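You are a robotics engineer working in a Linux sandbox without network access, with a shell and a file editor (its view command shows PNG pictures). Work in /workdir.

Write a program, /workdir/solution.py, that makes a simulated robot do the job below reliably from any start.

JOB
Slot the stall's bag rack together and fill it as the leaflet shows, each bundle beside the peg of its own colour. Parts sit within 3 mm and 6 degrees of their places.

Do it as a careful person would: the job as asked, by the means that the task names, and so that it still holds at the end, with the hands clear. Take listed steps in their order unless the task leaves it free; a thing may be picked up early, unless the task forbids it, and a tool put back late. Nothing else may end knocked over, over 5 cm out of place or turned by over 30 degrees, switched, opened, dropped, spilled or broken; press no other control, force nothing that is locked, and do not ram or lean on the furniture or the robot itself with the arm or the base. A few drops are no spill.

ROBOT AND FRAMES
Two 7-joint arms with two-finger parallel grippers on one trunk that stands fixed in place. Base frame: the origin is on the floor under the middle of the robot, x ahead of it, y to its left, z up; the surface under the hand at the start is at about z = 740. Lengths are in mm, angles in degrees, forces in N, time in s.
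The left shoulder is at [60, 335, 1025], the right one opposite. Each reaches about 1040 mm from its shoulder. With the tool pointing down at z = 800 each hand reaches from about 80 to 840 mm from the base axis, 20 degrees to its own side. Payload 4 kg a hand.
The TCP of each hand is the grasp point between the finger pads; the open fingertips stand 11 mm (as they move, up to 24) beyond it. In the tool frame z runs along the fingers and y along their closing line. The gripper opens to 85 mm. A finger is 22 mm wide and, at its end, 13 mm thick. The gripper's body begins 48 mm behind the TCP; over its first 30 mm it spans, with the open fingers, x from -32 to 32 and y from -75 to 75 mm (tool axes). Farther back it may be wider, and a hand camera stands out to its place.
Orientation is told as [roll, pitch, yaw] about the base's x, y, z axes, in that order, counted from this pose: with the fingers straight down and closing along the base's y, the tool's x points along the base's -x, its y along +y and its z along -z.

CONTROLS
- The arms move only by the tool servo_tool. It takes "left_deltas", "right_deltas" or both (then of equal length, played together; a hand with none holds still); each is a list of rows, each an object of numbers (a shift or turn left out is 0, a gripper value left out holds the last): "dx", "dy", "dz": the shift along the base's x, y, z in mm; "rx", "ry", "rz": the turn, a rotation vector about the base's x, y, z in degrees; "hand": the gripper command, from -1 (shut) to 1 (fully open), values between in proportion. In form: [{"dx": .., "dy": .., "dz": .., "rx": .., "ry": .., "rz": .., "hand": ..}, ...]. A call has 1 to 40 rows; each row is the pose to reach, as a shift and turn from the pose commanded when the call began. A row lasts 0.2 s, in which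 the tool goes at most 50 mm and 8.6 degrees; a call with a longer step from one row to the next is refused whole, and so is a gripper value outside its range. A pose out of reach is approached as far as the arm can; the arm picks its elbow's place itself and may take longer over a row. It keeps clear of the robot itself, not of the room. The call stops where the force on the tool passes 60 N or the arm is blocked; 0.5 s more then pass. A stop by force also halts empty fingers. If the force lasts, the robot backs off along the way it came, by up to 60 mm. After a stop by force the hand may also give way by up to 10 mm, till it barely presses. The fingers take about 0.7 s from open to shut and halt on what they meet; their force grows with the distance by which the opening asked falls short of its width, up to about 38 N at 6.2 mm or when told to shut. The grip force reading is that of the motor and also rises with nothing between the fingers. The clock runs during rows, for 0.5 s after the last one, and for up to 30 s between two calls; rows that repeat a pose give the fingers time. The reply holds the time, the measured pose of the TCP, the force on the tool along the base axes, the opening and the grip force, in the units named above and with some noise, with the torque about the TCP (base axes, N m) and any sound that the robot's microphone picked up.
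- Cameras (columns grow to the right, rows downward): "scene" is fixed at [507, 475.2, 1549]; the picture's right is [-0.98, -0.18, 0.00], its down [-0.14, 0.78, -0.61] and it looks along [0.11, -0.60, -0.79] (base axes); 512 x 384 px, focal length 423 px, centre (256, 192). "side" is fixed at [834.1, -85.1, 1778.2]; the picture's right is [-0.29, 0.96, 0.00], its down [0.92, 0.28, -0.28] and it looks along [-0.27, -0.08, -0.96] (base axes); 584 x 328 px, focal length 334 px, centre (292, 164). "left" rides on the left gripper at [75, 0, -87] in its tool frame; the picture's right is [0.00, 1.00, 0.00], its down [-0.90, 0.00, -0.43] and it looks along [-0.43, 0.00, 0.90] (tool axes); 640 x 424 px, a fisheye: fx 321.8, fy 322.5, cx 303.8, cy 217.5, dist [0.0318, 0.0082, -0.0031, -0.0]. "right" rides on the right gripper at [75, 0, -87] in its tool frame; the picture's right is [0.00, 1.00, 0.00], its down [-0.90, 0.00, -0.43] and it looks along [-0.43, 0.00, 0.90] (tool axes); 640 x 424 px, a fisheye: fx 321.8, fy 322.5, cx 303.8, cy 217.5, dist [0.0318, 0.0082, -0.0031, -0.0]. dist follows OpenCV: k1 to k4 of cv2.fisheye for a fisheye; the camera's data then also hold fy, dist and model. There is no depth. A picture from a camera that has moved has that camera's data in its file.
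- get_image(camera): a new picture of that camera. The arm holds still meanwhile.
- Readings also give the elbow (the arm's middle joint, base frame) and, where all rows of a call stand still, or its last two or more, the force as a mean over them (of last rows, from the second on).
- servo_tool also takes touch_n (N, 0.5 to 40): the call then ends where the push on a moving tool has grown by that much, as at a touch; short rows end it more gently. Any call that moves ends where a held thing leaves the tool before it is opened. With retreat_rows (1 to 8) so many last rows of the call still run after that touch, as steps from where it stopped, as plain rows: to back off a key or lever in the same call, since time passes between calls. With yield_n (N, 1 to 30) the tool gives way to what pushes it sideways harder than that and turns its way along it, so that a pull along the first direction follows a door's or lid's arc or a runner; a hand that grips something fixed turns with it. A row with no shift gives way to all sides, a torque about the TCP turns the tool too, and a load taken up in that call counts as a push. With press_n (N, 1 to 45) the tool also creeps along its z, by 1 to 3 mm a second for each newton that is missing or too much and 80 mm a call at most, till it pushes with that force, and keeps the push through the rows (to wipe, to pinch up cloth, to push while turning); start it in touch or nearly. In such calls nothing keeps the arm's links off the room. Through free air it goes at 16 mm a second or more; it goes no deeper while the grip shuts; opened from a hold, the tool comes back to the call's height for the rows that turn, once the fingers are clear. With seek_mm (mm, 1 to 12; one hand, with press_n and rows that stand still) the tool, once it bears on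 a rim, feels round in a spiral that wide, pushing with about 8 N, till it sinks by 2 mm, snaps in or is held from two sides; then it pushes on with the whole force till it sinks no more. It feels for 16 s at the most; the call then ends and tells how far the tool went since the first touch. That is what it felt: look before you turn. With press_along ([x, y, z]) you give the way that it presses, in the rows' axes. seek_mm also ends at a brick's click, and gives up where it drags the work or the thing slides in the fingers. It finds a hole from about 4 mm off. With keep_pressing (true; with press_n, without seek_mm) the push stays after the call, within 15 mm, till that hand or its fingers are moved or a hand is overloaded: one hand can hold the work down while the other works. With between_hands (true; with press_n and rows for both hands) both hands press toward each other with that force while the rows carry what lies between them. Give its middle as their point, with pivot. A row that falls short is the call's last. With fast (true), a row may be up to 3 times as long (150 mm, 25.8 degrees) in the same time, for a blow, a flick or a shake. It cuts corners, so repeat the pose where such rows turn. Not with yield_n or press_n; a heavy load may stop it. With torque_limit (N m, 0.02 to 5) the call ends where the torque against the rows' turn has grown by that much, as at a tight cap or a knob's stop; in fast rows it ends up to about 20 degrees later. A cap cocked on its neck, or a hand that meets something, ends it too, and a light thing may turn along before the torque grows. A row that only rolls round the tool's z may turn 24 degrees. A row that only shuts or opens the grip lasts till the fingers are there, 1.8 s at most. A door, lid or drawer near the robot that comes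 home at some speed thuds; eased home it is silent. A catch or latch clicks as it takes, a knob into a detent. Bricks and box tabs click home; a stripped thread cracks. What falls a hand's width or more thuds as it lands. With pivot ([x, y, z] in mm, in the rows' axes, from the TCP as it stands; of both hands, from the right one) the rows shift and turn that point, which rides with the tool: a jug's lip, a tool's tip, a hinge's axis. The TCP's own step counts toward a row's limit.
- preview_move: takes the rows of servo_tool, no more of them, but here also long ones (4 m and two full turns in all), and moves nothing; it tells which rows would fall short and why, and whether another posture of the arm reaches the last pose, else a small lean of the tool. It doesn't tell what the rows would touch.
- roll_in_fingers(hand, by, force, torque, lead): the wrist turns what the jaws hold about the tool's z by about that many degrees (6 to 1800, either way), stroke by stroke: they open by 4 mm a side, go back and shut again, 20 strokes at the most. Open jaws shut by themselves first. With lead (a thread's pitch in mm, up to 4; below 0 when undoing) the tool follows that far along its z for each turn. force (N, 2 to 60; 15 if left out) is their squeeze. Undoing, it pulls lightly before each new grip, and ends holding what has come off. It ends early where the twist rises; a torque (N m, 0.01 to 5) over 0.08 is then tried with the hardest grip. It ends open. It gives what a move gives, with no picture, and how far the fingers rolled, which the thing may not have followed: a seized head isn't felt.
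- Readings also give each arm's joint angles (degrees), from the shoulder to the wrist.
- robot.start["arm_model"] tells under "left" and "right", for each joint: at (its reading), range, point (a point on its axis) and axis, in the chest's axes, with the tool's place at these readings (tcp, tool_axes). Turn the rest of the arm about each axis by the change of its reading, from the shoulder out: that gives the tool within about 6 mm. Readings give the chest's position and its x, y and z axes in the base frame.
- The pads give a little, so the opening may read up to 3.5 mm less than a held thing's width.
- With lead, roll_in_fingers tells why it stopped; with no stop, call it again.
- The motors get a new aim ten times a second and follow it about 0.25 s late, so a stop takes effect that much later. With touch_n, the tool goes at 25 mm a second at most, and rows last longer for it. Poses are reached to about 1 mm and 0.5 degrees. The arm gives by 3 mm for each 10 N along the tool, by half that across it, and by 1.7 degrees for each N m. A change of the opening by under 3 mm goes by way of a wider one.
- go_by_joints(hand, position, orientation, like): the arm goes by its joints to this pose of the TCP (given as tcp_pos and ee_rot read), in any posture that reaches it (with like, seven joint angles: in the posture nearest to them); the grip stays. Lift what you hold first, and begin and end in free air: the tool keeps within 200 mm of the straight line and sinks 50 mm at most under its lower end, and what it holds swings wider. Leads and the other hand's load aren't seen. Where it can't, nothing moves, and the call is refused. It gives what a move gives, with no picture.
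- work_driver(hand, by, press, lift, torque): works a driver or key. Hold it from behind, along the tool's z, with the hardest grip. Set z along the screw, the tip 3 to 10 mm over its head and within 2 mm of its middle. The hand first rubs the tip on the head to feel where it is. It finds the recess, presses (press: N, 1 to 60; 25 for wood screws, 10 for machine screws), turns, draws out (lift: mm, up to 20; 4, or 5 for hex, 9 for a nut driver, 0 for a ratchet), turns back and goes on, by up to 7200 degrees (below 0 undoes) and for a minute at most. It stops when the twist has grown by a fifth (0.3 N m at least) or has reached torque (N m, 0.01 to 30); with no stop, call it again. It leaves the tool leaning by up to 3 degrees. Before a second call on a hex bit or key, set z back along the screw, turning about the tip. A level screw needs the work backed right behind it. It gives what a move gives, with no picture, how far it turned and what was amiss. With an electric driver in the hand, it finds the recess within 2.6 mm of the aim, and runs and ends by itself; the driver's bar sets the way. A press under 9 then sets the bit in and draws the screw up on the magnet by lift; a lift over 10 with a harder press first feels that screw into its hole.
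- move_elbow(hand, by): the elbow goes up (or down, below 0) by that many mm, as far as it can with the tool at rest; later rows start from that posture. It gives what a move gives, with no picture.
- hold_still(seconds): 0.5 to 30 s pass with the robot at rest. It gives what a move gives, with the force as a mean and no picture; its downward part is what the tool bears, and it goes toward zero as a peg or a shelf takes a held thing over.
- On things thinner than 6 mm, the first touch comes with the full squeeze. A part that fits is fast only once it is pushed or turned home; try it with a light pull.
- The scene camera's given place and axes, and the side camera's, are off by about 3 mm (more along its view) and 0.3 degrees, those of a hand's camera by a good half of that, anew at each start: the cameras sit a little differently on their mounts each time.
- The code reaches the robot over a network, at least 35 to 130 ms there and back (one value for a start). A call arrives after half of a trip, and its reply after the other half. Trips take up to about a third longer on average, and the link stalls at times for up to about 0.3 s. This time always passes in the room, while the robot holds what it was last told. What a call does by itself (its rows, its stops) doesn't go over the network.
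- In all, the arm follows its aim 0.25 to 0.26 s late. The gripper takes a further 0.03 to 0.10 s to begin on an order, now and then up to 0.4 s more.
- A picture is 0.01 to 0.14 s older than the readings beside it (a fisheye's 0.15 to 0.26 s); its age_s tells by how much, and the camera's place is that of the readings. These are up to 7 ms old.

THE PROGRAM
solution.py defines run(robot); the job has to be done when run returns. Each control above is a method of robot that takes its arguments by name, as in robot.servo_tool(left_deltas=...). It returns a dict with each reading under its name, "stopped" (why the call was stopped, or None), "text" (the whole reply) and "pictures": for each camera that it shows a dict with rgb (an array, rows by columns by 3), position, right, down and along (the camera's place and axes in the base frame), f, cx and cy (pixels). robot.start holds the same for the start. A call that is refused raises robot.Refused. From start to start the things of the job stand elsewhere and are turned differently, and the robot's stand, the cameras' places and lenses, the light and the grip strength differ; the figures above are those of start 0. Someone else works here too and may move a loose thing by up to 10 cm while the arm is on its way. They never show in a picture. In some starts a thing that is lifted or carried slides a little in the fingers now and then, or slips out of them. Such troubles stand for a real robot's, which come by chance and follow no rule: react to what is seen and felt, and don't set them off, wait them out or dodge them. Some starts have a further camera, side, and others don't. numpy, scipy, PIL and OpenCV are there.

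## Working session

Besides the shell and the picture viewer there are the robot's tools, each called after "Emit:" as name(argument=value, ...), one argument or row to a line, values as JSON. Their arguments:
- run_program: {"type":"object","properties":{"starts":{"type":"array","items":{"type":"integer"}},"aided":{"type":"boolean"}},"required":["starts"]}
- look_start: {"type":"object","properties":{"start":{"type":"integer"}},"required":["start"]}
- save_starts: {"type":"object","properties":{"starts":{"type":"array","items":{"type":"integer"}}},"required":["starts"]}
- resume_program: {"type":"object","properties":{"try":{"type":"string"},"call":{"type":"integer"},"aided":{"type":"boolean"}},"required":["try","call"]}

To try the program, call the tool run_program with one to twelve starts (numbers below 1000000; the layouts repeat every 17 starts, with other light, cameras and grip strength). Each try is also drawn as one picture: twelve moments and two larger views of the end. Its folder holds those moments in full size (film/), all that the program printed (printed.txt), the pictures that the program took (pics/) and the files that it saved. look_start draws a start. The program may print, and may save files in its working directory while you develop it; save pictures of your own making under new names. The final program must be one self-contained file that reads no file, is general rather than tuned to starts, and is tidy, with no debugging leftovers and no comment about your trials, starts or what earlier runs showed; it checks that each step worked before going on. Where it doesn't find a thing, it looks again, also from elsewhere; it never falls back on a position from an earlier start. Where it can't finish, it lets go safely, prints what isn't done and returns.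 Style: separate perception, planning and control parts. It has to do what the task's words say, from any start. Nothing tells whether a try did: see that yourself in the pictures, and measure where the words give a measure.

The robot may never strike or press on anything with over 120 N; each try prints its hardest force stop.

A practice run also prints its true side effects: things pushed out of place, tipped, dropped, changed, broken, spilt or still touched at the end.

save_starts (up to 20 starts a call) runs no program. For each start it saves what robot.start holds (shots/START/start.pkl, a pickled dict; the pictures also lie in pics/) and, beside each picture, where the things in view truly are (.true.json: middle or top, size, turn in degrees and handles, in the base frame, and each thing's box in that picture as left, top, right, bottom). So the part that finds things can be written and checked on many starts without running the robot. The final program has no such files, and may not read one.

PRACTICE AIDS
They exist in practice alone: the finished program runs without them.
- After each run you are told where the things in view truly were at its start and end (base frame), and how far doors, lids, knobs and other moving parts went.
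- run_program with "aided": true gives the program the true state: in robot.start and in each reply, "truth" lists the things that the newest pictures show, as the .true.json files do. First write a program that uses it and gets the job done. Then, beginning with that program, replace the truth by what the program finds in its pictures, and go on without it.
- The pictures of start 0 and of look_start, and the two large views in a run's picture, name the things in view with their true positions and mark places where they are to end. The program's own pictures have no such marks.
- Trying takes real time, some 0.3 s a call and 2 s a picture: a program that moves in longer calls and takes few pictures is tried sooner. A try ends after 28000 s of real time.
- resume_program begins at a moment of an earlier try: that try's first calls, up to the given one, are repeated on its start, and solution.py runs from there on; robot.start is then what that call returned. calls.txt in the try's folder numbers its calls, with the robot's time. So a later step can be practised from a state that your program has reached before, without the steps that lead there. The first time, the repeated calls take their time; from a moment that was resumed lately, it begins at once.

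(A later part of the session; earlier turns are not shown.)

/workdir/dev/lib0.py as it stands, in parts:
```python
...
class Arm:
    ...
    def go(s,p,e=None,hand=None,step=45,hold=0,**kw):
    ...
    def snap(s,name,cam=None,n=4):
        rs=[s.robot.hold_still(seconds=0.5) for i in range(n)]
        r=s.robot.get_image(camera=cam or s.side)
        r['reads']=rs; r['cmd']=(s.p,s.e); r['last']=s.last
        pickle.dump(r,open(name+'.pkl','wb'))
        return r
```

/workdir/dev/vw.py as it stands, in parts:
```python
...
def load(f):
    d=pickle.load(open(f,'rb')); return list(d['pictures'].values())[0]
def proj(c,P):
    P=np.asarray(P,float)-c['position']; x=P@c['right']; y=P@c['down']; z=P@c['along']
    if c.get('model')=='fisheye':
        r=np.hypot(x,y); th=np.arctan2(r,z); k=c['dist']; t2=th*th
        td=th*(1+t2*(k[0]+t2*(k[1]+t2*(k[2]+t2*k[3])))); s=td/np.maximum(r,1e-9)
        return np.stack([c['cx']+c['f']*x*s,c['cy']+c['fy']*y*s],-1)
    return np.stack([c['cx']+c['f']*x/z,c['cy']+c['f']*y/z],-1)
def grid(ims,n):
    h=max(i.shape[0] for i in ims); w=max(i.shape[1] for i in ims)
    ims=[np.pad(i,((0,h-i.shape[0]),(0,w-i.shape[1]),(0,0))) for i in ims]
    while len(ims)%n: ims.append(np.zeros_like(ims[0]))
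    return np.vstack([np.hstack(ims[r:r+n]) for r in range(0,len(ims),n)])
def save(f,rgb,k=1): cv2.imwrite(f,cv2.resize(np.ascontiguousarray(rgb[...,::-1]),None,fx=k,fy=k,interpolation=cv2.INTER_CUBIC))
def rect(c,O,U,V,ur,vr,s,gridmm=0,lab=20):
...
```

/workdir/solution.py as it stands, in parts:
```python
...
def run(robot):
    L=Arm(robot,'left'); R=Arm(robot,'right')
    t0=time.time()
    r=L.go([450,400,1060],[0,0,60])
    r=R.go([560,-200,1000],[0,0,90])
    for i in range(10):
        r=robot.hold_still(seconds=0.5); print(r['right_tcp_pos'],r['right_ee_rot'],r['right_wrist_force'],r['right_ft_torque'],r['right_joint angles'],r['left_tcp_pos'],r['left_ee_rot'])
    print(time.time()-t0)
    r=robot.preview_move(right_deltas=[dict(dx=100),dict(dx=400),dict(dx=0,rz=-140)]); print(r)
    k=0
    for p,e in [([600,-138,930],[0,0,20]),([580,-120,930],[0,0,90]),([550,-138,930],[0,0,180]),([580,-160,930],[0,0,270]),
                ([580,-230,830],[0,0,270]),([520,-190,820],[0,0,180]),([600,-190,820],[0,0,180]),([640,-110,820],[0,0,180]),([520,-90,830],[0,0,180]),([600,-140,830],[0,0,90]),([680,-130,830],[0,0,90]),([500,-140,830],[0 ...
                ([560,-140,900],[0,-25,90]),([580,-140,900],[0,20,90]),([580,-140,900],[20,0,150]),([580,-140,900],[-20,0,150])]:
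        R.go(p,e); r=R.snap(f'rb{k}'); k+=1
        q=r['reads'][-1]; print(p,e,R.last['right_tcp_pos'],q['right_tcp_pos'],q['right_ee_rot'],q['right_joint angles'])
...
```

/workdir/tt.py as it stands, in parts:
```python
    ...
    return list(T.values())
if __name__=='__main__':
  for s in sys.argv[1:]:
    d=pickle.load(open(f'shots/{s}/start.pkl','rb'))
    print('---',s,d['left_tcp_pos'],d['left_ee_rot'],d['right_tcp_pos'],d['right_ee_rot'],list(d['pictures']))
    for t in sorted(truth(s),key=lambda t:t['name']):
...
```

View /workdir/v/a.png

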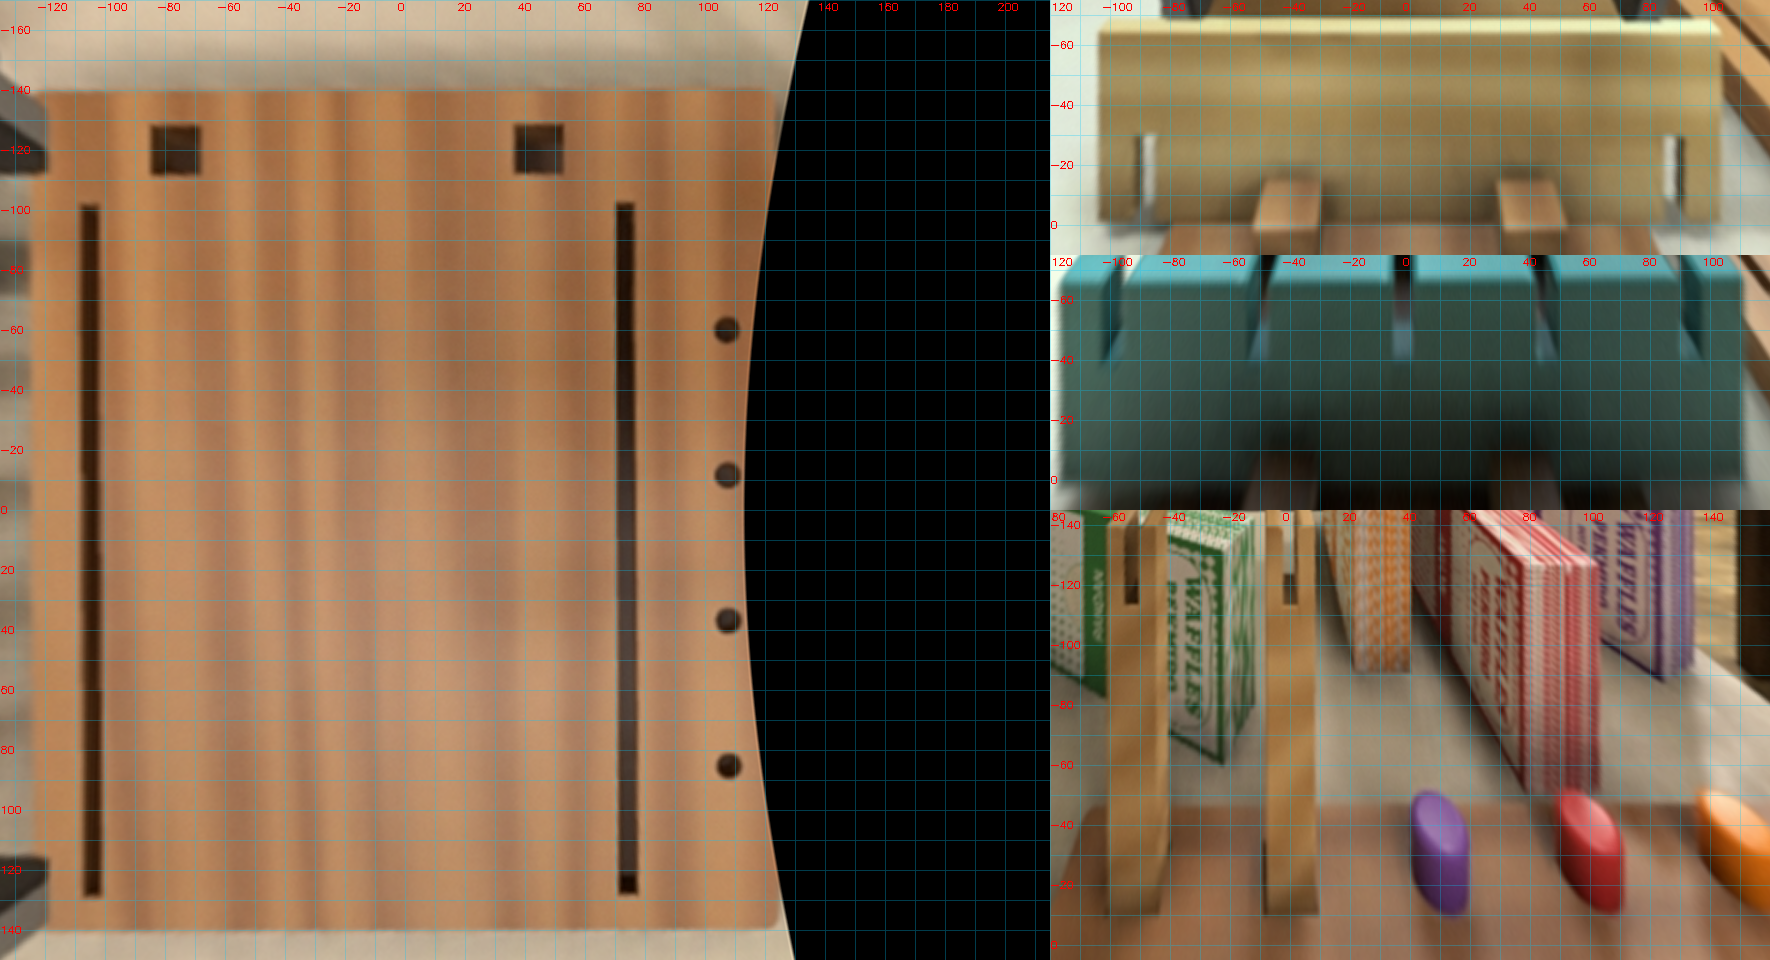

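```bash
cd /workdir; cat > dev/ba.py <<'E'
import sys; sys.path.insert(0,'dev')
from vw import *
from scipy.spatial.transform import Rotation as Rot
from scipy.optimize import least_squares
from scipy.ndimage import map_coordinates
def cam(c,m,intr=(0,0,0,0)):
    M=np.stack([c['right'],c['down'],c['along']],1); u,_,vt=np.linalg.svd(M); M=u@vt
    M2=M@Rot.from_rotvec(m[3:],degrees=True).as_matrix()
    d=dict(c); d['position']=c['position']+M@m[:3]; d['right'],d['down'],d['along']=M2.T
    d['f']=c['f']+intr[0]; d['fy']=c['fy']+intr[1]; d['cx']=c['cx']+intr[2]; d['cy']=c['cy']+intr[3]
    return d
G0=dict(g1=-105,g2=73.5,gw=6.6,gv0=-128,gv1=102,s1=-76,s2=44,sv=120,sw=16.6,pu=107,pv=60,pp=48.5,pd=8.6)
def pts(g):
    P=[];N=[]
    def rectp(u0,u1,v0,v1,nu,nv):
        for t in np.linspace(0,1,nv+2)[1:-1] if nv>3 else (.3,.5,.7):
            P.append((u0,v0+(v1-v0)*t));N.append((-1,0));P.append((u1,v0+(v1-v0)*t));N.append((1,0))
        for t in ((.4,.6) if nu==2 else (.3,.5,.7)):
            P.append((u0+(u1-u0)*t,v0));N.append((0,-1));P.append((u0+(u1-u0)*t,v1));N.append((0,1))
    for u in (g['g1'],g['g2']): rectp(u-g['gw']/2,u+g['gw']/2,g['gv0'],g['gv1'],2,20)
    for u in (g['s1'],g['s2']): rectp(u-g['sw']/2,u+g['sw']/2,g['sv']-g['sw']/2,g['sv']+g['sw']/2,3,3)
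    for k in range(4):
        for a in np.arange(8)*np.pi/4:
            P.append((g['pu']+g['pd']/2*np.cos(a),g['pv']-k*g['pp']+g['pd']/2*np.sin(a)));N.append((np.cos(a),np.sin(a)))
    return np.array(P),np.array(N)
def world(P,b):
    a=np.radians(b[2]); R=np.array([[np.cos(a),-np.sin(a)],[np.sin(a),np.cos(a)]])
    return np.c_[P@R.T+b[:2],np.full(len(P),b[3])]
def measure(c,W,W2,rng):
    q=proj(c,W); t=proj(c,W2)-q; t/=np.linalg.norm(t,axis=1)[:,None]
    return q,t
def edges(c,b,g,rng):
    P,N=pts(g); T=np.c_[-N[:,1],N[:,0]]
    q=proj(c,world(P,b)); t=proj(c,world(P+T*.1,b))-q; t/=np.linalg.norm(t,axis=1)[:,None]
    n=np.c_[t[:,1],-t[:,0]]; n*=np.sign(np.sum(n*(proj(c,world(P+N*.1,b))-q),1))[:,None]
    s=np.arange(-rng-1,rng+1.01,.25)
    gray=c['rgb'].astype(float)@[.5,.4,.1]
    X=q[:,None]+s[None,:,None]*n[:,None]
    v=sum(map_coordinates(gray,[X[...,1]+k*t[:,1:2],X[...,0]+k*t[:,0:1]],order=3,mode='nearest') for k in(-.7,0,.7))/3
    d=v[:,4:]-v[:,:-4]; s2=s[2:-2]; i=np.argmax(d[:,1:-1],1)+1; r=np.arange(len(q))
    a,m,e=d[r,i-1],d[r,i],d[r,i+1]; off=s2[i]+.25*.5*(a-e)/np.minimum(a-2*m+e,-1e-6)
    ok=(m>12)&(m>=a)&(m>=e)&(q[:,0]>6)&(q[:,0]<634)&(q[:,1]>6)&(q[:,1]<418)
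    fing=(q[:,1]>255)&((q[:,0]<210)|(q[:,0]>400))|(q[:,1]>400)
    return ok&~fing,q+off[:,None]*n,n
if __name__=='__main__':
  D='runs/003_start0/'
  C=[(0,load(D+f'rb{i}.pkl')) for i in range(16)]+[(1,load(D+f'lb{i}.pkl')) for i in range(4)]
  keys=[k for k in G0 if k not in('g1','sv')]
  for intr in (0,1):
    x=np.r_[581,-138,-90,762,np.zeros(12),np.zeros(4),[G0[k] for k in keys]]
    def un(x): g=dict(G0); g.update(zip(keys,x[20:])); return x[:4],x[4:16].reshape(2,6),x[16:20]*intr,g
    for rng in (6,3,2,2):
        b,m,I,g=un(x); obs=[edges(cam(c,m[h],I),b,g,rng) for h,c in C]
        def res(x,split=False):
            b,m,I,g=un(x); W=world(pts(g)[0],b)
            r=[np.sum((proj(cam(c,m[h],I),W[ok])-q[ok])*n[ok],1) for (h,c),(ok,q,n) in zip(C,obs)]
            return r if split else np.concatenate(r+[x[16:20]*.01])
        x=least_squares(res,x,loss='soft_l1',f_scale=.3).x
    b,m,I,g=un(x); np.set_printoptions(precision=2,suppress=True,linewidth=200)
    print(b,m,I,{k:round(float(v),2) for k,v in g.items()})
    print([ (len(r),round(float(np.median(abs(r))*1.48),2)) for r in res(x,True)])
    for k,((h,c),(ok,q,n)) in enumerate(zip(C,obs)):
        f=lambda y: np.sum((proj(cam(c,m[h],I),world(pts(g)[0],b+y)[ok])-q[ok])*n[ok],1)
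        s=least_squares(f,np.zeros(4),loss='soft_l1',f_scale=.3); print(k,s.x,round(np.median(abs(s.fun))*1.48,2))
E
python3 dev/ba.py
```

```text
[ 579.67 -139.16  -90.1   762.14] [[-0.29 -0.17  2.24  0.03 -0.08  0.26]
 [ 2.83 -0.83  0.04 -0.01 -0.18  0.24]] [-0.  0.  0. -0.] {'g1': -105.0, 'g2': 72.33, 'gw': 6.31, 'gv0': -125.63, 'gv1': 102.17, 's1': -76.32, 's2': 43.7, 'sv': 120.0, 'sw': 16.32, 'pu': 105.86, 'pv': 59.97, 'pp': 48.03, 'pd': 8.15}
[(128, 0.15), (129, 0.94), (116, 0.34), (129, 0.67), (88, 1.42), (79, 1.66), (117, 0.86), (57, 1.86), (89, 0.91), (106, 0.49), (100, 0.45), (94, 0.36), (74, 0.92), (113, 2.57), (114, 1.15), (126, 0.4), (68, 0.83), (98, 1.15), (119, 0.73), (92, 0.54)]
0 [-0.08  0.05  0.01 -0.02] 0.14
1 [ 0.95  0.57  0.09 -0.27] 0.21
2 [-0.59  0.11  0.05  0.29] 0.16
3 [-1.16 -0.26  0.07  0.07] 0.21
4 [ 0.17  0.77 -0.02  0.25] 0.26
5 [-0.51 -0.63  0.01 -0.32] 0.17
6 [-0.56 -0.17  0.   -1.04] 0.25
7 [-0.6  -0.9   0.07 -0.08] 0.17
8 [-0.36  0.05 -0.02  0.7 ] 0.17
9 [ 0.01 -0.21  0.03  0.42] 0.42
10 [ 0.59  0.12 -0.03  0.52] 0.27
11 [ 0.76 -0.03  0.07  0.02] 0.24
12 [ 0.48  0.1   0.22 -1.11] 0.22
13 [-1.14 -1.41  0.18 -1.12] 0.19
14 [ 0.27  0.5   0.14 -1.05] 0.12
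15 [-0.06 -0.03  0.11  0.66] 0.19
16 [ 0.35  0.59 -0.19  0.24] 0.34
17 [ 0.52 -0.14 -0.33 -1.82] 0.24
18 [ 1.35  0.03 -0.27 -0.79] 0.33
19 [ 0.68  0.02 -0.23  0.16] 0.25
[ 579.81 -138.96  -90.05  761.82] [[-0.92 -0.22  4.02  0.02 -1.23  0.12]
 [ 1.82 -0.06  2.01  0.13 -1.24  0.06]] [-1.9  -2.99 -7.29 -0.01] {'g1': -105.0, 'g2': 72.49, 'gw': 6.31, 'gv0': -126.23, 'gv1': 102.04, 's1': -76.43, 's2': 43.98, 'sv': 120.0, 'sw': 16.34, 'pu': 106.07, 'pv': 59.84, 'pp': 48.02, 'pd': 8.19}
[(128, 0.2), (133, 0.63), (116, 0.24), (132, 0.67), (88, 1.09), (79, 1.36), (114, 0.99), (55, 2.29), (89, 0.44), (106, 0.54), (100, 0.54), (95, 0.45), (74, 0.78), (117, 2.46), (115, 0.78), (126, 0.33), (68, 0.84), (99, 1.01), (119, 0.68), (92, 0.36)]
0 [-0.25  0.04  0.03  0.11] 0.19
1 [0.62 0.25 0.06 0.31] 0.18
2 [-0.26 -0.11 -0.04  0.24] 0.18
3 [-1.15 -0.1   0.05  0.7 ] 0.25
4 [-0.21  0.49  0.07 -0.07] 0.24
5 [-0.74 -0.43  0.02 -0.53] 0.24
6 [-0.62 -0.17  0.03 -1.08] 0.32
7 [-0.87 -0.96  0.11 -0.63] 0.23
8 [-0.3  -0.   -0.08  0.28] 0.27
9 [ 0.   -0.11  0.04  0.5 ] 0.29
10 [0.46 0.14 0.02 0.47] 0.27
11 [ 0.92 -0.03 -0.06  0.24] 0.28
12 [ 0.2  -0.06  0.15 -0.88] 0.33
13 [-1.46 -1.49  0.26 -0.49] 0.25
14 [ 0.31  0.33  0.11 -0.71] 0.2
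15 [ 0.11 -0.    0.06  0.33] 0.21
16 [ 0.16  0.37 -0.2   0.84] 0.29
17 [ 0.95 -0.35 -0.39 -1.66] 0.26
18 [ 1.74  0.   -0.18 -0.55] 0.28
19 [ 0.36  0.03 -0.11  0.06] 0.22
```

```bash
cd /workdir; sed -n 2p runs/002_start0/printed.txt > dev/arm_model0.txt; cat > dev/ba2.py <<'E'
import sys; sys.path.insert(0,'dev')
from ba import *
AM=eval(open('dev/arm_model0.txt').read())
def fk(side,q):
    m=AM[side]; R=np.eye(3); t=np.zeros(3); ax=[];pt=[]
    for a,p,q0,qq in zip(m['axis'],m['point'],m['at'],q):
        a=np.array(a);a/=np.linalg.norm(a);p=np.array(p); ax.append(R@a); pt.append(R@p+t+[0,0,1025])
        r=Rot.from_rotvec(a*(qq-q0),degrees=True).as_matrix(); t=t+R@(p-r@p); R=R@r
    return R@m['tcp']+t+[0,0,1025],np.array(ax),np.array(pt)
D='runs/003_start0/'
ds=[pickle.load(open(D+f'rb{i}.pkl','rb')) for i in range(16)]
C=[d['pictures']['right'] for d in ds]
Q=np.array([d['reads'][-1]['right_joint angles'] for d in ds])
S=np.sign(np.diff(np.vstack([[39.7, 35.3, 46.4, 74.7, -25.4, 80.6, -84.7],Q]),axis=0))
K=[fk('right',q) for q in Q]
np.set_printoptions(precision=2,suppress=True,linewidth=200)
for d,k in zip(ds,K): print(k[0]-d['reads'][-1]['right_tcp_pos'],np.array(d['reads'][-1]['right_tcp_pos'])-d['cmd'][0])
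def camq(i,m,dq):
    c=dict(C[i]); _,ax,pt=K[i]; dq=np.radians(dq)
    w=dq@ax; c['position']=c['position']+dq@np.cross(ax,c['position']-pt)
    r=Rot.from_rotvec(w).as_matrix()
    for k in('right','down','along'): c[k]=r@c[k]
    return cam(c,m)
keys=[k for k in G0 if k not in('g1','sv')]
G0.update(g2=72.3,gw=6.3,gv0=-126,s1=-76.3,s2=43.7,sw=16.3,pu=105.8,pp=48,pd=8.2)
for a1,a2 in((1,0),(0,1),(1,1)):
    x=np.r_[580,-139,-90,762,np.zeros(6),np.zeros(14),[G0[k] for k in keys]]
    def un(x): g=dict(G0); g.update(zip(keys,x[24:])); return x[:4],[camq(i,x[4:10],a1*x[10:17]+a2*S[i]*x[17:24]) for i in range(16)],g
    for rng in (6,4,3,3):
        b,cs,g=un(x); obs=[edges(c,b,g,rng) for c in cs]
        def res(x,split=False):
            b,cs,g=un(x); W=world(pts(g)[0],b)
            r=[np.sum((proj(c,W[ok])-q[ok])*n[ok],1) for c,(ok,q,n) in zip(cs,obs)]
            return r if split else np.concatenate(r+[x[10:24]*2])
        x=least_squares(res,x,loss='soft_l1',f_scale=.3).x
    b,cs,g=un(x); print(x[:10],x[10:17],x[17:24],{k:round(float(v),2) for k,v in g.items()})
    print([ round(float(np.median(abs(r))*1.48),2) for r in res(x,True)])
E
python3 dev/ba2.py
```

```text
[ 0.06 -1.49  0.86] [ 1.3  1.1 -0.6]
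[ 0.63  0.13 -0.12] [ 0.2 -0.1 -0.3]
[-1.45 -0.63  1.7 ] [ 2.6 -0.1 -1.7]
[-1.06  0.06  1.04] [ 3.  -0.1 -0.9]
[1.68 0.31 0.24] [0.8 1.1 1.1]
[-0.43  0.58  1.  ] [ 1.3 -0.3 -0.6]
[-0.38  1.34  0.08] [ 2.  -2.   0.3]
[-0.25  0.94 -0.01] [ 1.6 -0.9  0.6]
[0.51 0.08 0.34] [1.6 1.  0.5]
[1.22 0.61 0.04] [ 0.  -0.6 -0.4]
[-0.02 -0.64  0.84] [1.4 1.5 1.4]
[0.29 0.38 0.93] [ 1.9  0.2 -0.9]
[-0.11 -0.49  0.59] [ 0.9  0.3 -1.3]
[0.   0.16 0.77] [ 1.9 -0.5 -0.4]
[ 0.19 -0.74 -0.51] [ 1.3  0.5 -0.1]
[0.87 0.34 1.43] [ 0.9 -0.7 -1. ]
[ 577.89 -135.25  -89.69  764.81  -18.54    4.71    2.75   -0.01    6.22  -13.15] [  0.25  -0.07  -0.17  -0.13   0.08   0.18 -14.93] [-0.  0.  0. -0.  0.  0.  0.] {'g1': -105.0, 'g2': 72.15, 'gw': 6.33, 'gv0': -125.67, 'gv1': 102.18, 's1': -76.15, 's2': 43.8, 'sv': 120.0, 'sw': 16.37, 'pu': 105.64, 'pv': 60.08, 'pp': 48.0, 'pd': 8.23}
[0.38, 0.52, 0.34, 0.68, 1.38, 0.96, 0.66, 1.39, 0.48, 0.38, 0.46, 0.31, 0.75, 1.47, 1.32, 0.66]
[ 580.32 -138.9   -90.19  759.78    0.78   -1.38    3.5    -0.04   -0.34    0.29] [-0. -0. -0. -0. -0.  0.  0.] [ 0.07 -0.    0.02  0.07 -0.04  0.03 -0.03] {'g1': -105.0, 'g2': 73.06, 'gw': 6.35, 'gv0': -127.31, 'gv1': 102.14, 's1': -76.36, 's2': 44.37, 'sv': 120.0, 'sw': 16.53, 'pu': 106.72, 'pv': 59.54, 'pp': 48.22, 'pd': 8.29}
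[0.76, 0.67, 0.38, 0.43, 0.37, 1.36, 0.41, 0.58, 0.39, 0.78, 0.46, 0.36, 0.65, 1.25, 0.68, 0.22]
[ 579.28 -137.5   -89.78  761.65   -0.15   -0.68    1.95   -0.07    0.     -0.49] [ 0.09  0.03 -0.16 -0.1   0.15  0.07 -0.78] [ 0.06  0.01  0.04  0.09 -0.02  0.05 -0.03] {'g1': -105.0, 'g2': 72.8, 'gw': 6.32, 'gv0': -127.08, 'gv1': 102.17, 's1': -76.36, 's2': 44.21, 'sv': 120.0, 'sw': 16.49, 'pu': 106.41, 'pv': 59.68, 'pp': 48.21, 'pd': 8.3}
[0.31, 0.49, 0.36, 0.47, 0.64, 0.9, 0.43, 0.45, 0.37, 0.52, 0.39, 0.41, 0.41, 1.4, 1.17, 0.32]
```

```bash
cd /workdir; cat dev/lib0.py > solution.py; cat >> solution.py <<'E'
def show(r,s='left'):
    print(r['t'],r['stopped'],r[s+'_tcp_pos'],r[s+'_ee_rot'],r[s+'_wrist_force'],r[s+'_ft_torque'],r[s+'_width'],r[s+'_grip_force'],[ (k,v) for k,v in r.items() if not k.startswith(('left_','right_','chest')) and k not in('t','stopped','text','truth','pictures')])
def run(robot):
    L=Arm(robot,'left'); R=Arm(robot,'right')
    R.go([500,-450,1000],[0,0,60])
    L.go([660,125,900],[0,0,90],hand=-0.45)
    L.go([660,125,850]); L.snap('a0',n=1)
    show(L.go([660,125,810],step=15,hold=1)); L.snap('a1',n=1)
    show(L.go(L.p,hand=-1,hold=2)); L.snap('a2',n=1)
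    show(L.go([660,125,910],step=20)); L.snap('a3',n=1); show(robot.hold_still(seconds=2))
    show(L.go([569,-34,900],[0,0,180]))
    R.go([569,-190,830],[0,-50,90]); R.snap('b0',n=1); 
    show(L.go([569,-34,835],[0,0,180])); L.snap('a4',n=1); R.snap('b1',n=1)
    for dy in (-2,-1.5,-1,-.5,0,.5,1,1.5,2):
        L.go([569,-34+dy,830],hold=1); r=L.snap(f'c{dy}',n=1); show(r['reads'][0])
        z=L.p.copy()
        r=robot.servo_tool(left_deltas=[dict(dz=-k) for k in range(1,16)],touch_n=4); show(r)
        L.p=np.array(r['left_tcp_pos']); L.last=r
        L.snap(f'd{dy}',n=1)
        L.go(L.p+[0,0,6])
    r=robot.servo_tool(left_deltas=[dict()]*3,press_n=15,seek_mm=4); show(r); print(r['text']); L.p=np.array(r['left_tcp_pos'])
    L.snap('e0',n=1); R.snap('e1',n=1)
    L.go(L.p,hand=-0.4,hold=2); L.go(L.p+[0,0,80]); L.snap('e2',n=1)
E
```

```text
(no output)
```

Emit:
run_program(
  starts=[0],
)

```text
start 0: the program ran to its end; ended at 98 s after 96 calls; force stops 0; side effects: none; picture: runs/004_start0/film.png
truly, at the start (base frame, mm): rack base middle [581.0, -138.0, 751.0], turned -90.0 degrees; cross wall middle [460.0, 125.0, 778.0], turned -90.0 degrees; cross wall middle [500.0, 125.0, 778.0], turned -90.0 degrees; cross wall middle [540.0, 125.0, 778.0], turned -90.0 degrees; cross wall middle [580.0, 125.0, 778.0], turned -90.0 degrees; cross wall middle [620.0, 125.0, 778.0], turned -90.0 degrees; slotted side middle [660.0, 125.0, 780.0], turned -90.0 degrees; slotted side middle [700.0, 125.0, 780.0], turned -90.0 degrees; stall sign middle [742.0, 125.0, 781.0], turned -90.0 degrees; sign post middle [671.0, -320.0, 816.0], turned -90.0 degrees; sign post middle [723.0, -320.0, 816.0], turned -90.0 degrees; orange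 bag bundle middle [604.0, -501.0, 791.0], turned -93.0 degrees; orange marker peg middle [515.0, -320.0, 763.0], turned -90.0 degrees; purple bag bundle middle [460.0, -493.0, 791.0], turned -70.0 degrees; purple marker peg middle [619.0, -320.0, 763.0], turned -90.0 degrees; green bag bundle middle [764.0, -421.0, 791.0], turned -26.0 degrees
truly, at the end (base frame, mm): rack base middle [581.0, -138.0, 751.0], turned -90.0 degrees; cross wall middle [460.0, 125.0, 778.0], turned -90.0 degrees; cross wall middle [500.0, 125.0, 778.0], turned -90.0 degrees; cross wall middle [540.0, 125.0, 778.0], turned -90.0 degrees; cross wall middle [580.0, 125.0, 778.0], turned -90.0 degrees; cross wall middle [620.0, 125.0, 778.0], turned -90.0 degrees; slotted side middle [568.0, -35.0, 782.0], turned 0.0 degrees; slotted side middle [700.0, 125.0, 780.0], turned -90.0 degrees; stall sign middle [742.0, 125.0, 781.0], turned -90.0 degrees; sign post middle [671.0, -320.0, 816.0], turned -90.0 degrees; sign post middle [723.0, -320.0, 816.0], turned -90.0 degrees; orange bag bundle middle [604.0, -501.0, 791.0], turned -93.0 degrees; orange marker peg middle [515.0, -320.0, 763.0], turned -90.0 degrees; purple bag bundle middle [460.0, -493.0, 791.0], turned -70.0 degrees; purple marker peg middle [619.0, -320.0, 763.0], turned -90.0 degrees; green bag bundle middle [764.0, -421.0, 791.0], turned -26.0 degrees
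 much as was asked; the commanded pose now lies on the row's line, as far along as the tool got [568.4, -31.1, 826.9] [-0.1, -0.2, -179.9] [0.6, 0.2, -1.0] [0.01, 0.02, -0.03] 5.9 37.6 [("left joints allow a turn about the tool's z of", [240.0, -170.0]), ('stopped in row 6 (left hand)', "the force on the tool changed by as much as was asked; the commanded pose now lies on the row's line, as far along as the tool got")]
82.0 None [569.5, -31.4, 831.0] [-0.1, -0.1, -180.0] [-0.2, 0.2, 0.0] [0.01, 0.02, -0.02] 5.9 36.7 []
84.4 stopped in row 9 (left hand): the force on the tool changed by as much as was asked; the commanded pose now lies on the row's line, as far along as the tool got [570.0, -32.1, 826.2] [-0.2, -0.3, -179.9] [0.4, -0.4, 1.9] [-0.01, 0.2, 0.04] 5.9 36.5 [("left joints allow a turn about the tool's z of", [230.0, -170.0]), ('stopped in row 9 (left hand)', "the force on the tool changed by as much as was asked; the commanded pose now lies on the row's line, as far along as the tool got")]
92.8 stopped in row 3 (left hand): it sank and bears again, or is held from two sides; the commanded pose is now the measured one [566.7, -34.7, 812.5] [-0.2, 0.2, -179.8] [-0.4, 0.8, -0.5] [0.01, -0.01, 0.0] 5.9 36.6 [("left joints allow a turn about the tool's z of", [240.0, -170.0]), ('the left tool went since the first touch', [-2.2, -2.3, -14.0]), ('stopped in row 3 (left hand)', 'it sank and bears again, or is held from two sides; the commanded pose is now the measured one')]
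t: 92.8
left_tcp_pos: [566.7, -34.7, 812.5]
left_ee_rot: [-0.2, 0.2, -179.8]
left_wrist_force: [-0.4, 0.8, -0.5]
left_mean force: [-0.61, 0.78, 6.28]
left_ft_torque: [0.01, -0.01, 0.0]
left_width: 5.9
left_grip_force: 36.6
left_joint angles: [40.6, 55.2, 11.1, 62.3, -9.9, 63.3, -29.9]
left_elbow: [324.2, 106.8, 1264.0]
right_tcp_pos: [568.6, -191.0, 829.1]
right_ee_rot: [-0.1, -50.1, 90.1]
right_wrist_force: [-0.2, -1.2, -0.8]
right_mean force: [-0.06, 0.17, 0.06]
right_ft_torque: [0.0, 0.03, -0.01]
right_width: 85.3
right_grip_force: 0.0
right_joint angles: [0.8, 53.5, 19.6, 92.1, -67.9, 75.7, -33.5]
right_elbow: [398.1, -330.9, 1273.4]
left joints allow a turn about the tool's z of: [240.0, -170.0]
the left tool went since the first touch: [-2.2, -2.3, -14.0]
chest position: [0.7, 0.8, 1024.9]
chest axes: [[1.0, 0.0, 0.0], [0.0, 1.0, 0.0], [0.0, 0.0, 1.0]]
stopped in row 3 (left hand): it sank and bears again, or is held from two sides; the commanded pose is now the measured one
```

```bash
cd /workdir; sed -e 's/the force on the tool changed by as much as was asked; the commanded pose now lies on the row.s line, as far along as the tool got/TOUCH/g' -e 's/("left joints allow[^)]*)//' runs/004_start0/printed.txt | head -24 | cut -c1-200;  python3 -c "
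import sys; sys.path.insert(0,'dev')
from vw import *
save('v/a.png',grid([load(f'runs/004_start0/{i}.pkl')['rgb'][::-1,::-1] for i in ('a0','a1','a3','a4','b0','e2')],3),1)
"
```

```text
9.0 None [661.3, 126.5, 808.9] [-0.1, 0.2, 90.0] [-0.2, 0.2, -0.2] [0.0, -0.02, 0.0] 23.7 0.2 []
11.8 None [661.3, 126.4, 809.1] [-0.1, 0.2, 90.0] [-0.6, 0.4, 0.4] [0.0, 0.0, 0.0] 5.9 37.4 []
14.4 None [659.0, 125.1, 909.8] [0.0, 0.2, 90.0] [0.5, -0.5, -0.3] [0.0, 0.01, 0.01] 5.9 36.9 []
18.1 None [659.3, 125.3, 909.9] [-0.1, 0.2, 90.0] [-0.1, 0.8, -0.3] [0.01, -0.02, 0.0] 5.9 36.2 []
21.1 None [569.7, -33.3, 899.2] [-0.1, -0.1, 179.8] [0.2, -0.1, 0.4] [0.0, -0.01, 0.0] 5.9 36.6 []
25.4 None [569.6, -33.8, 836.1] [0.0, 0.0, 179.7] [1.1, -0.1, -0.2] [-0.01, -0.03, 0.0] 5.9 36.8 []
29.6 None [569.9, -35.1, 829.7] [-0.1, 0.0, 179.7] [-0.7, -0.2, 0.3] [0.04, 0.01, -0.03] 5.9 36.1 []
31.9 stopped in row 8 (left hand): TOUCH [569.8, -36.6, 825.6] [-0.1, 0.1, 179.7] [-0.7, -0.8, 1.0] [0.01, -0.16, -0.01] 5.9 36.6 [, ('stopped in row 8 (left hand)', "TOUCH")]
35.7 None [568.2, -34.2, 830.3] [0.0, 0.0, 179.7] [-0.2, 0.3, -0.6] [0.01, -0.01, 0.0] 5.9 36.6 []
38.3 stopped in row 10 (left hand): TOUCH [568.6, -35.3, 825.5] [0.0, 0.2, 179.7] [-1.0, 0.2, -0.3] [0.03, -0.01, 0.01] 5.9 36.2 [, ('stopped in row 10 (left hand)', "TOUCH")]
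42.2 None [568.6, -33.7, 830.0] [-0.1, 0.2, 179.6] [-1.4, 0.0, 0.2] [0.0, 0.02, -0.01] 5.9 37.3 []
44.8 stopped in row 10 (left hand): TOUCH [569.4, -35.8, 823.3] [-0.1, 0.3, 179.7] [0.1, 0.6, 0.5] [0.0, -0.15, 0.07] 5.9 37.1 [, ('stopped in row 10 (left hand)', "TOUCH")]
48.6 None [568.8, -32.4, 830.8] [0.1, 0.2, 179.6] [-1.0, 0.3, -0.5] [0.01, 0.0, -0.01] 5.9 36.9 []
51.0 stopped in row 9 (left hand): TOUCH [568.0, -32.6, 826.2] [0.1, -0.4, 179.7] [-0.1, 0.4, 1.1] [0.02, 0.04, -0.03] 5.9 36.6 [, ('stopped in row 9 (left hand)', "TOUCH")]
54.8 None [569.6, -34.1, 830.3] [0.0, 0.1, -179.8] [-0.2, -0.5, -0.1] [-0.03, 0.0, -0.01] 5.9 37.6 []
57.8 stopped in row 12 (left hand): TOUCH [569.8, -34.7, 822.5] [0.1, 0.2, -179.7] [-0.1, -0.4, 0.8] [0.01, -0.1, -0.02] 5.9 36.5 [, ('stopped in row 12 (left hand)', "TOUCH")]
61.6 None [569.3, -32.9, 829.8] [-0.3, -0.3, -179.9] [0.5, -0.2, 0.2] [0.02, 0.01, 0.0] 5.9 36.8 []
64.5 stopped in row 11 (left hand): TOUCH [567.9, -33.2, 822.0] [-0.1, 0.3, -180.0] [-0.8, -1.2, 1.0] [-0.05, -0.06, 0.01] 5.9 36.6 [, ('stopped in row 11 (left hand)', "TOUCH")]
68.3 None [569.3, -33.8, 829.5] [-0.2, 0.1, -180.0] [-0.5, -0.9, -0.6] [0.04, -0.03, -0.01] 5.9 37.0 []
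71.0 stopped in row 10 (left hand): TOUCH [569.6, -33.8, 822.9] [0.2, 0.2, 180.0] [0.9, -1.8, 0.4] [-0.18, -0.11, -0.04] 5.9 36.9 [, ('stopped in row 10 (left hand)', "TOUCH")]
76.3 None [569.3, -31.4, 829.4] [-0.1, 0.1, -179.9] [0.3, 0.6, -0.3] [0.01, 0.04, 0.0] 5.9 36.8 []
78.2 stopped in row 6 (left hand): TOUCH [568.4, -31.1, 826.9] [-0.1, -0.2, -179.9] [0.6, 0.2, -1.0] [0.01, 0.02, -0.03] 5.9 37.6 [, ('stopped in row 6 (left hand)', "TOUCH")]
82.0 None [569.5, -31.4, 831.0] [-0.1, -0.1, -180.0] [-0.2, 0.2, 0.0] [0.01, 0.02, -0.02] 5.9 36.7 []
84.4 stopped in row 9 (left hand): TOUCH [570.0, -32.1, 826.2] [-0.2, -0.3, -179.9] [0.4, -0.4, 1.9] [-0.01, 0.2, 0.04] 5.9 36.5 [, ('stopped in row 9 (left hand)', "TOUCH")]
```

View /workdir/v/a.png

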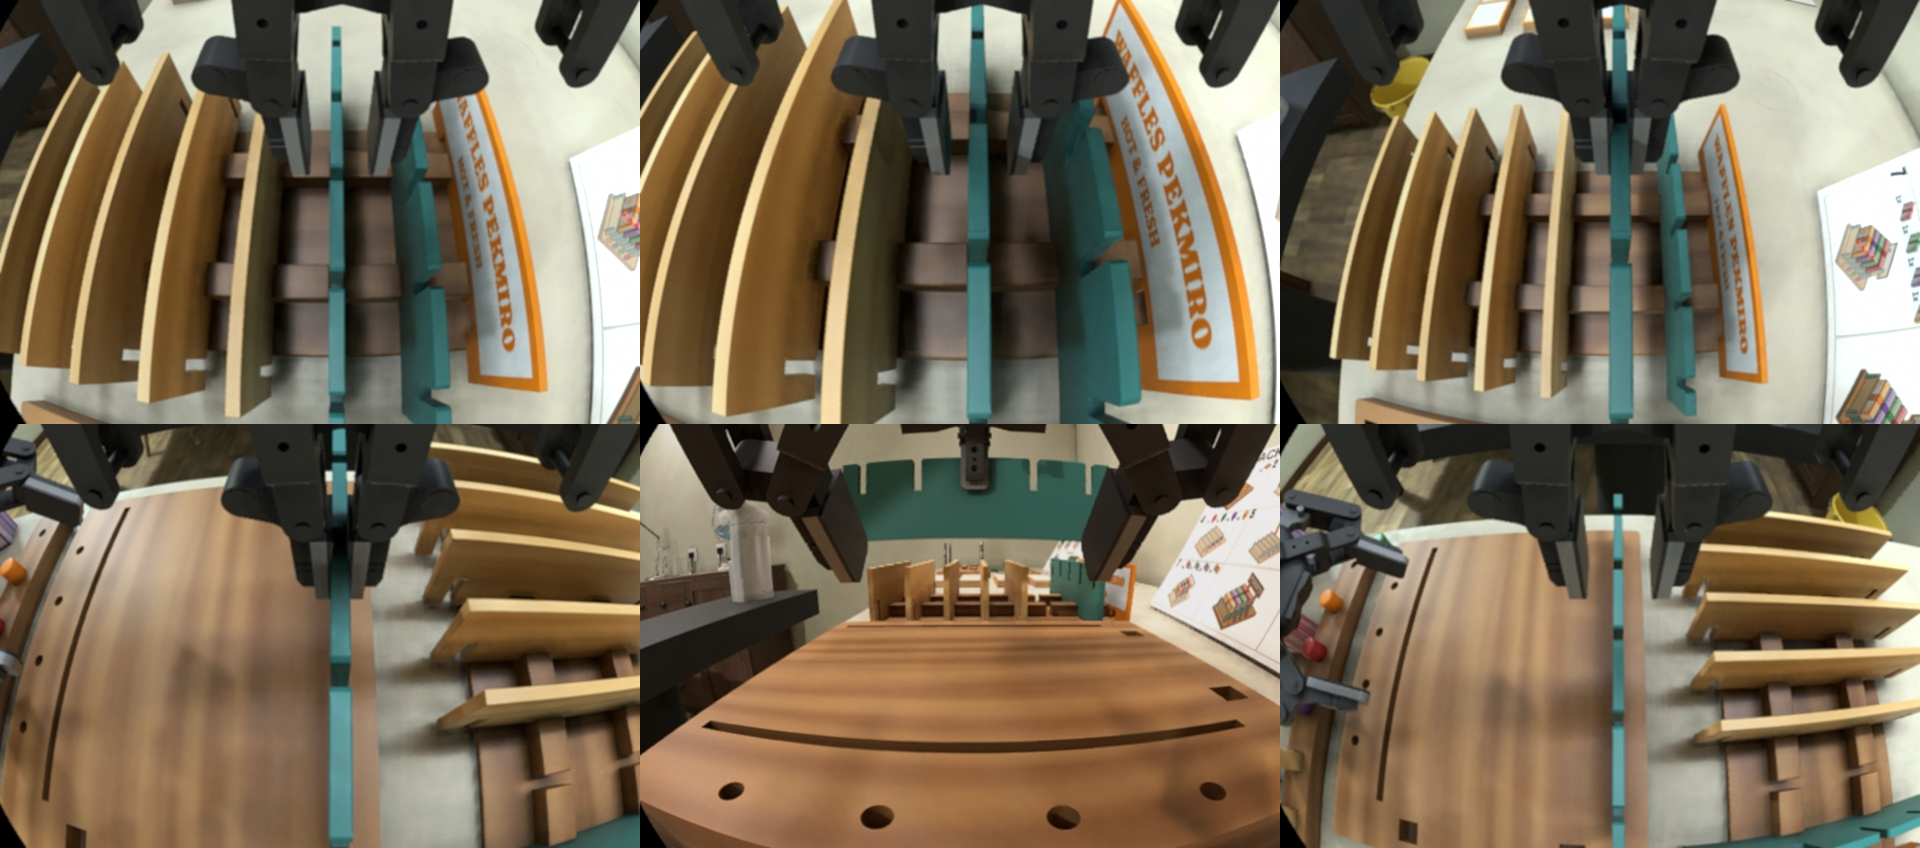

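```bash
cd /workdir; cat > dev/ba3.py <<'E'
import sys; sys.path.insert(0,'dev')
from ba import *
D='runs/003_start0/'
C=[load(D+f'rb{i}.pkl') for i in range(16)]
G0.update(g2=72.3,gw=6.3,gv0=-126,s1=-76.3,s2=43.7,sw=16.3,pu=105.8,pp=48,pd=8.2)
keys=[k for k in G0 if k not in('g1','sv','pp')]
np.set_printoptions(precision=2,suppress=True,linewidth=200)
b=np.array([579.7,-139.1,-90.1,762]); n=len(C)
for intr in (0,1):
    x=np.r_[np.tile([-.3,-.2,2.2,0,-.1,.26],n),np.zeros(4),[G0[k] for k in keys]]
    def un(x): g=dict(G0); g.update(zip(keys,x[6*n+4:])); return [cam(C[i],x[6*i:6*i+6],intr*x[6*n:6*n+4]) for i in range(n)],g
    for rng in (6,4,2):
        cs,g=un(x); obs=[edges(c,b,g,rng) for c in cs]
        def res(x,split=False):
            cs,g=un(x); W=world(pts(g)[0],b)
            r=[np.sum((proj(c,W[ok])-q[ok])*n[ok],1) for c,(ok,q,n) in zip(cs,obs)]
            return r if split else np.concatenate(r+[x[:6*n+4]*.01])
        x=least_squares(res,x,loss='soft_l1',f_scale=.2,max_nfev=15).x
    cs,g=un(x); print(x[6*n:6*n+4],{k:round(float(v),2) for k,v in g.items()})
    print([ round(float(np.median(abs(r))*1.48),2) for r in res(x,True)])
    print(x[:6*n].reshape(n,6).mean(0),x[:6*n].reshape(n,6).std(0))
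    if not intr:
        cs0=cs; g0=g
a=np.radians(b[2]); U=np.array([np.cos(a),np.sin(a),0]); V=np.array([-np.sin(a),np.cos(a),0])
O=np.array([b[0],b[1],762])+U*(g0['g1']+g0['g2'])/2+V*(g0['gv0']+g0['gv1'])/2
print(O)
for c in (cs0[0],cs0[2],cs0[3]):
    im=rect(c,O,U,V,(-130,160),(-150,180),4).astype(float)
    for ax,o in((0,-130),(1,-150)):
        p=im[300:900].mean(0) if ax==0 else im[:,300:800].mean(1)
        d=np.linalg.norm(p[2:]-p[:-2],axis=1); s=(np.arange(len(d))+1)/4+o
        pk=[(float(s[i]),int(d[i])) for i in range(1,len(d)-1) if d[i]>d[i-1] and d[i]>=d[i+1] and d[i]>8]; print(ax,pk)
c=load('runs/004_start0/b0.pkl'); A=rect(c,[569.7,-36.3,899.2],[1,0,0],[0,0,-1],(-120,120),(-12,72),3.5,10)
c=load('runs/004_start0/b1.pkl'); B=rect(c,[569.7,-36.8,836.1],[1,0,0],[0,0,-1],(-120,120),(-12,80),3.5,10)
c=load(D+'bar2.pkl'); E=rect(c,[671,-312,746],[-1,0,0],[0,0,-1],(-70,20),(-150,-100),8,5,10)
c=load(D+'bar3.pkl'); F=cv2.resize(c['rgb'][::-1,::-1][120:220,230:460],None,fx=3.6,fy=3.6,interpolation=cv2.INTER_CUBIC)
c=load(D+'bar0.pkl'); H=rect(c,[593,-320,760],[-1,0,0],[0,-1,0],(-175,175),(-30,30),2.4,10)
c=load(D+'ls2.pkl'); S=rect(c,[740,125,746],[0,-1,0],[0,0,-1],(-110,110),(-80,10),3.5,10)
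c=load(D+'ls0.pkl'); T=rect(c,[600,125,760],[-1,0,0],[0,-1,0],(-175,175),(-90,90),2.4,10)
def col(ims):
    w=max(i.shape[1] for i in ims); return np.vstack([np.pad(i,((0,0),(0,w-i.shape[1]),(0,0))) for i in ims])
save('v/a.png',grid([col([A,B,E,H]),col([F,S,T])],2))
E
python3 dev/ba3.py
```

```text
[-0.  0. -0.  0.] {'g1': -105.0, 'g2': 72.1, 'gw': 6.32, 'gv0': -126.16, 'gv1': 102.28, 's1': -76.38, 's2': 43.62, 'sv': 120.0, 'sw': 16.41, 'pu': 105.59, 'pv': 59.99, 'pp': 48.0, 'pd': 8.3}
[0.16, 0.16, 0.2, 0.22, 0.18, 0.14, 0.18, 0.1, 0.14, 0.17, 0.21, 0.22, 0.15, 0.19, 0.12, 0.17]
[-0.11 -0.62  2.36 -0.08 -0.12  0.32] [0.65 0.72 0.6  0.07 0.08 0.06]
[ 0.46  0.19 -1.   -0.21] {'g1': -105.0, 'g2': 72.13, 'gw': 6.32, 'gv0': -126.13, 'gv1': 102.26, 's1': -76.36, 's2': 43.65, 'sv': 120.0, 'sw': 16.41, 'pu': 105.63, 'pv': 60.0, 'pp': 48.0, 'pd': 8.3}
[0.15, 0.17, 0.2, 0.2, 0.18, 0.14, 0.17, 0.11, 0.14, 0.18, 0.21, 0.2, 0.14, 0.19, 0.13, 0.15]
[-0.27 -0.57  2.11 -0.03 -0.26  0.31] [0.61 0.75 0.6  0.07 0.1  0.07]
[ 567.79 -122.63  762.  ]
0 [(-91.5, 35), (-85.5, 36), (85.5, 42), (91.75, 41), (138.0, 9)]
1 [(152.0, 8)]
0 [(-108.0, 8), (-91.75, 47), (-85.5, 46), (85.5, 44), (91.75, 43), (118.75, 8), (138.25, 8)]
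1 [(-126.5, 14), (-125.5, 15), (113.75, 67)]
0 [(-93.5, 59), (-91.75, 55), (-89.25, 12), (-85.25, 43), (85.5, 33), (91.5, 35)]
1 [(-126.25, 15)]
```

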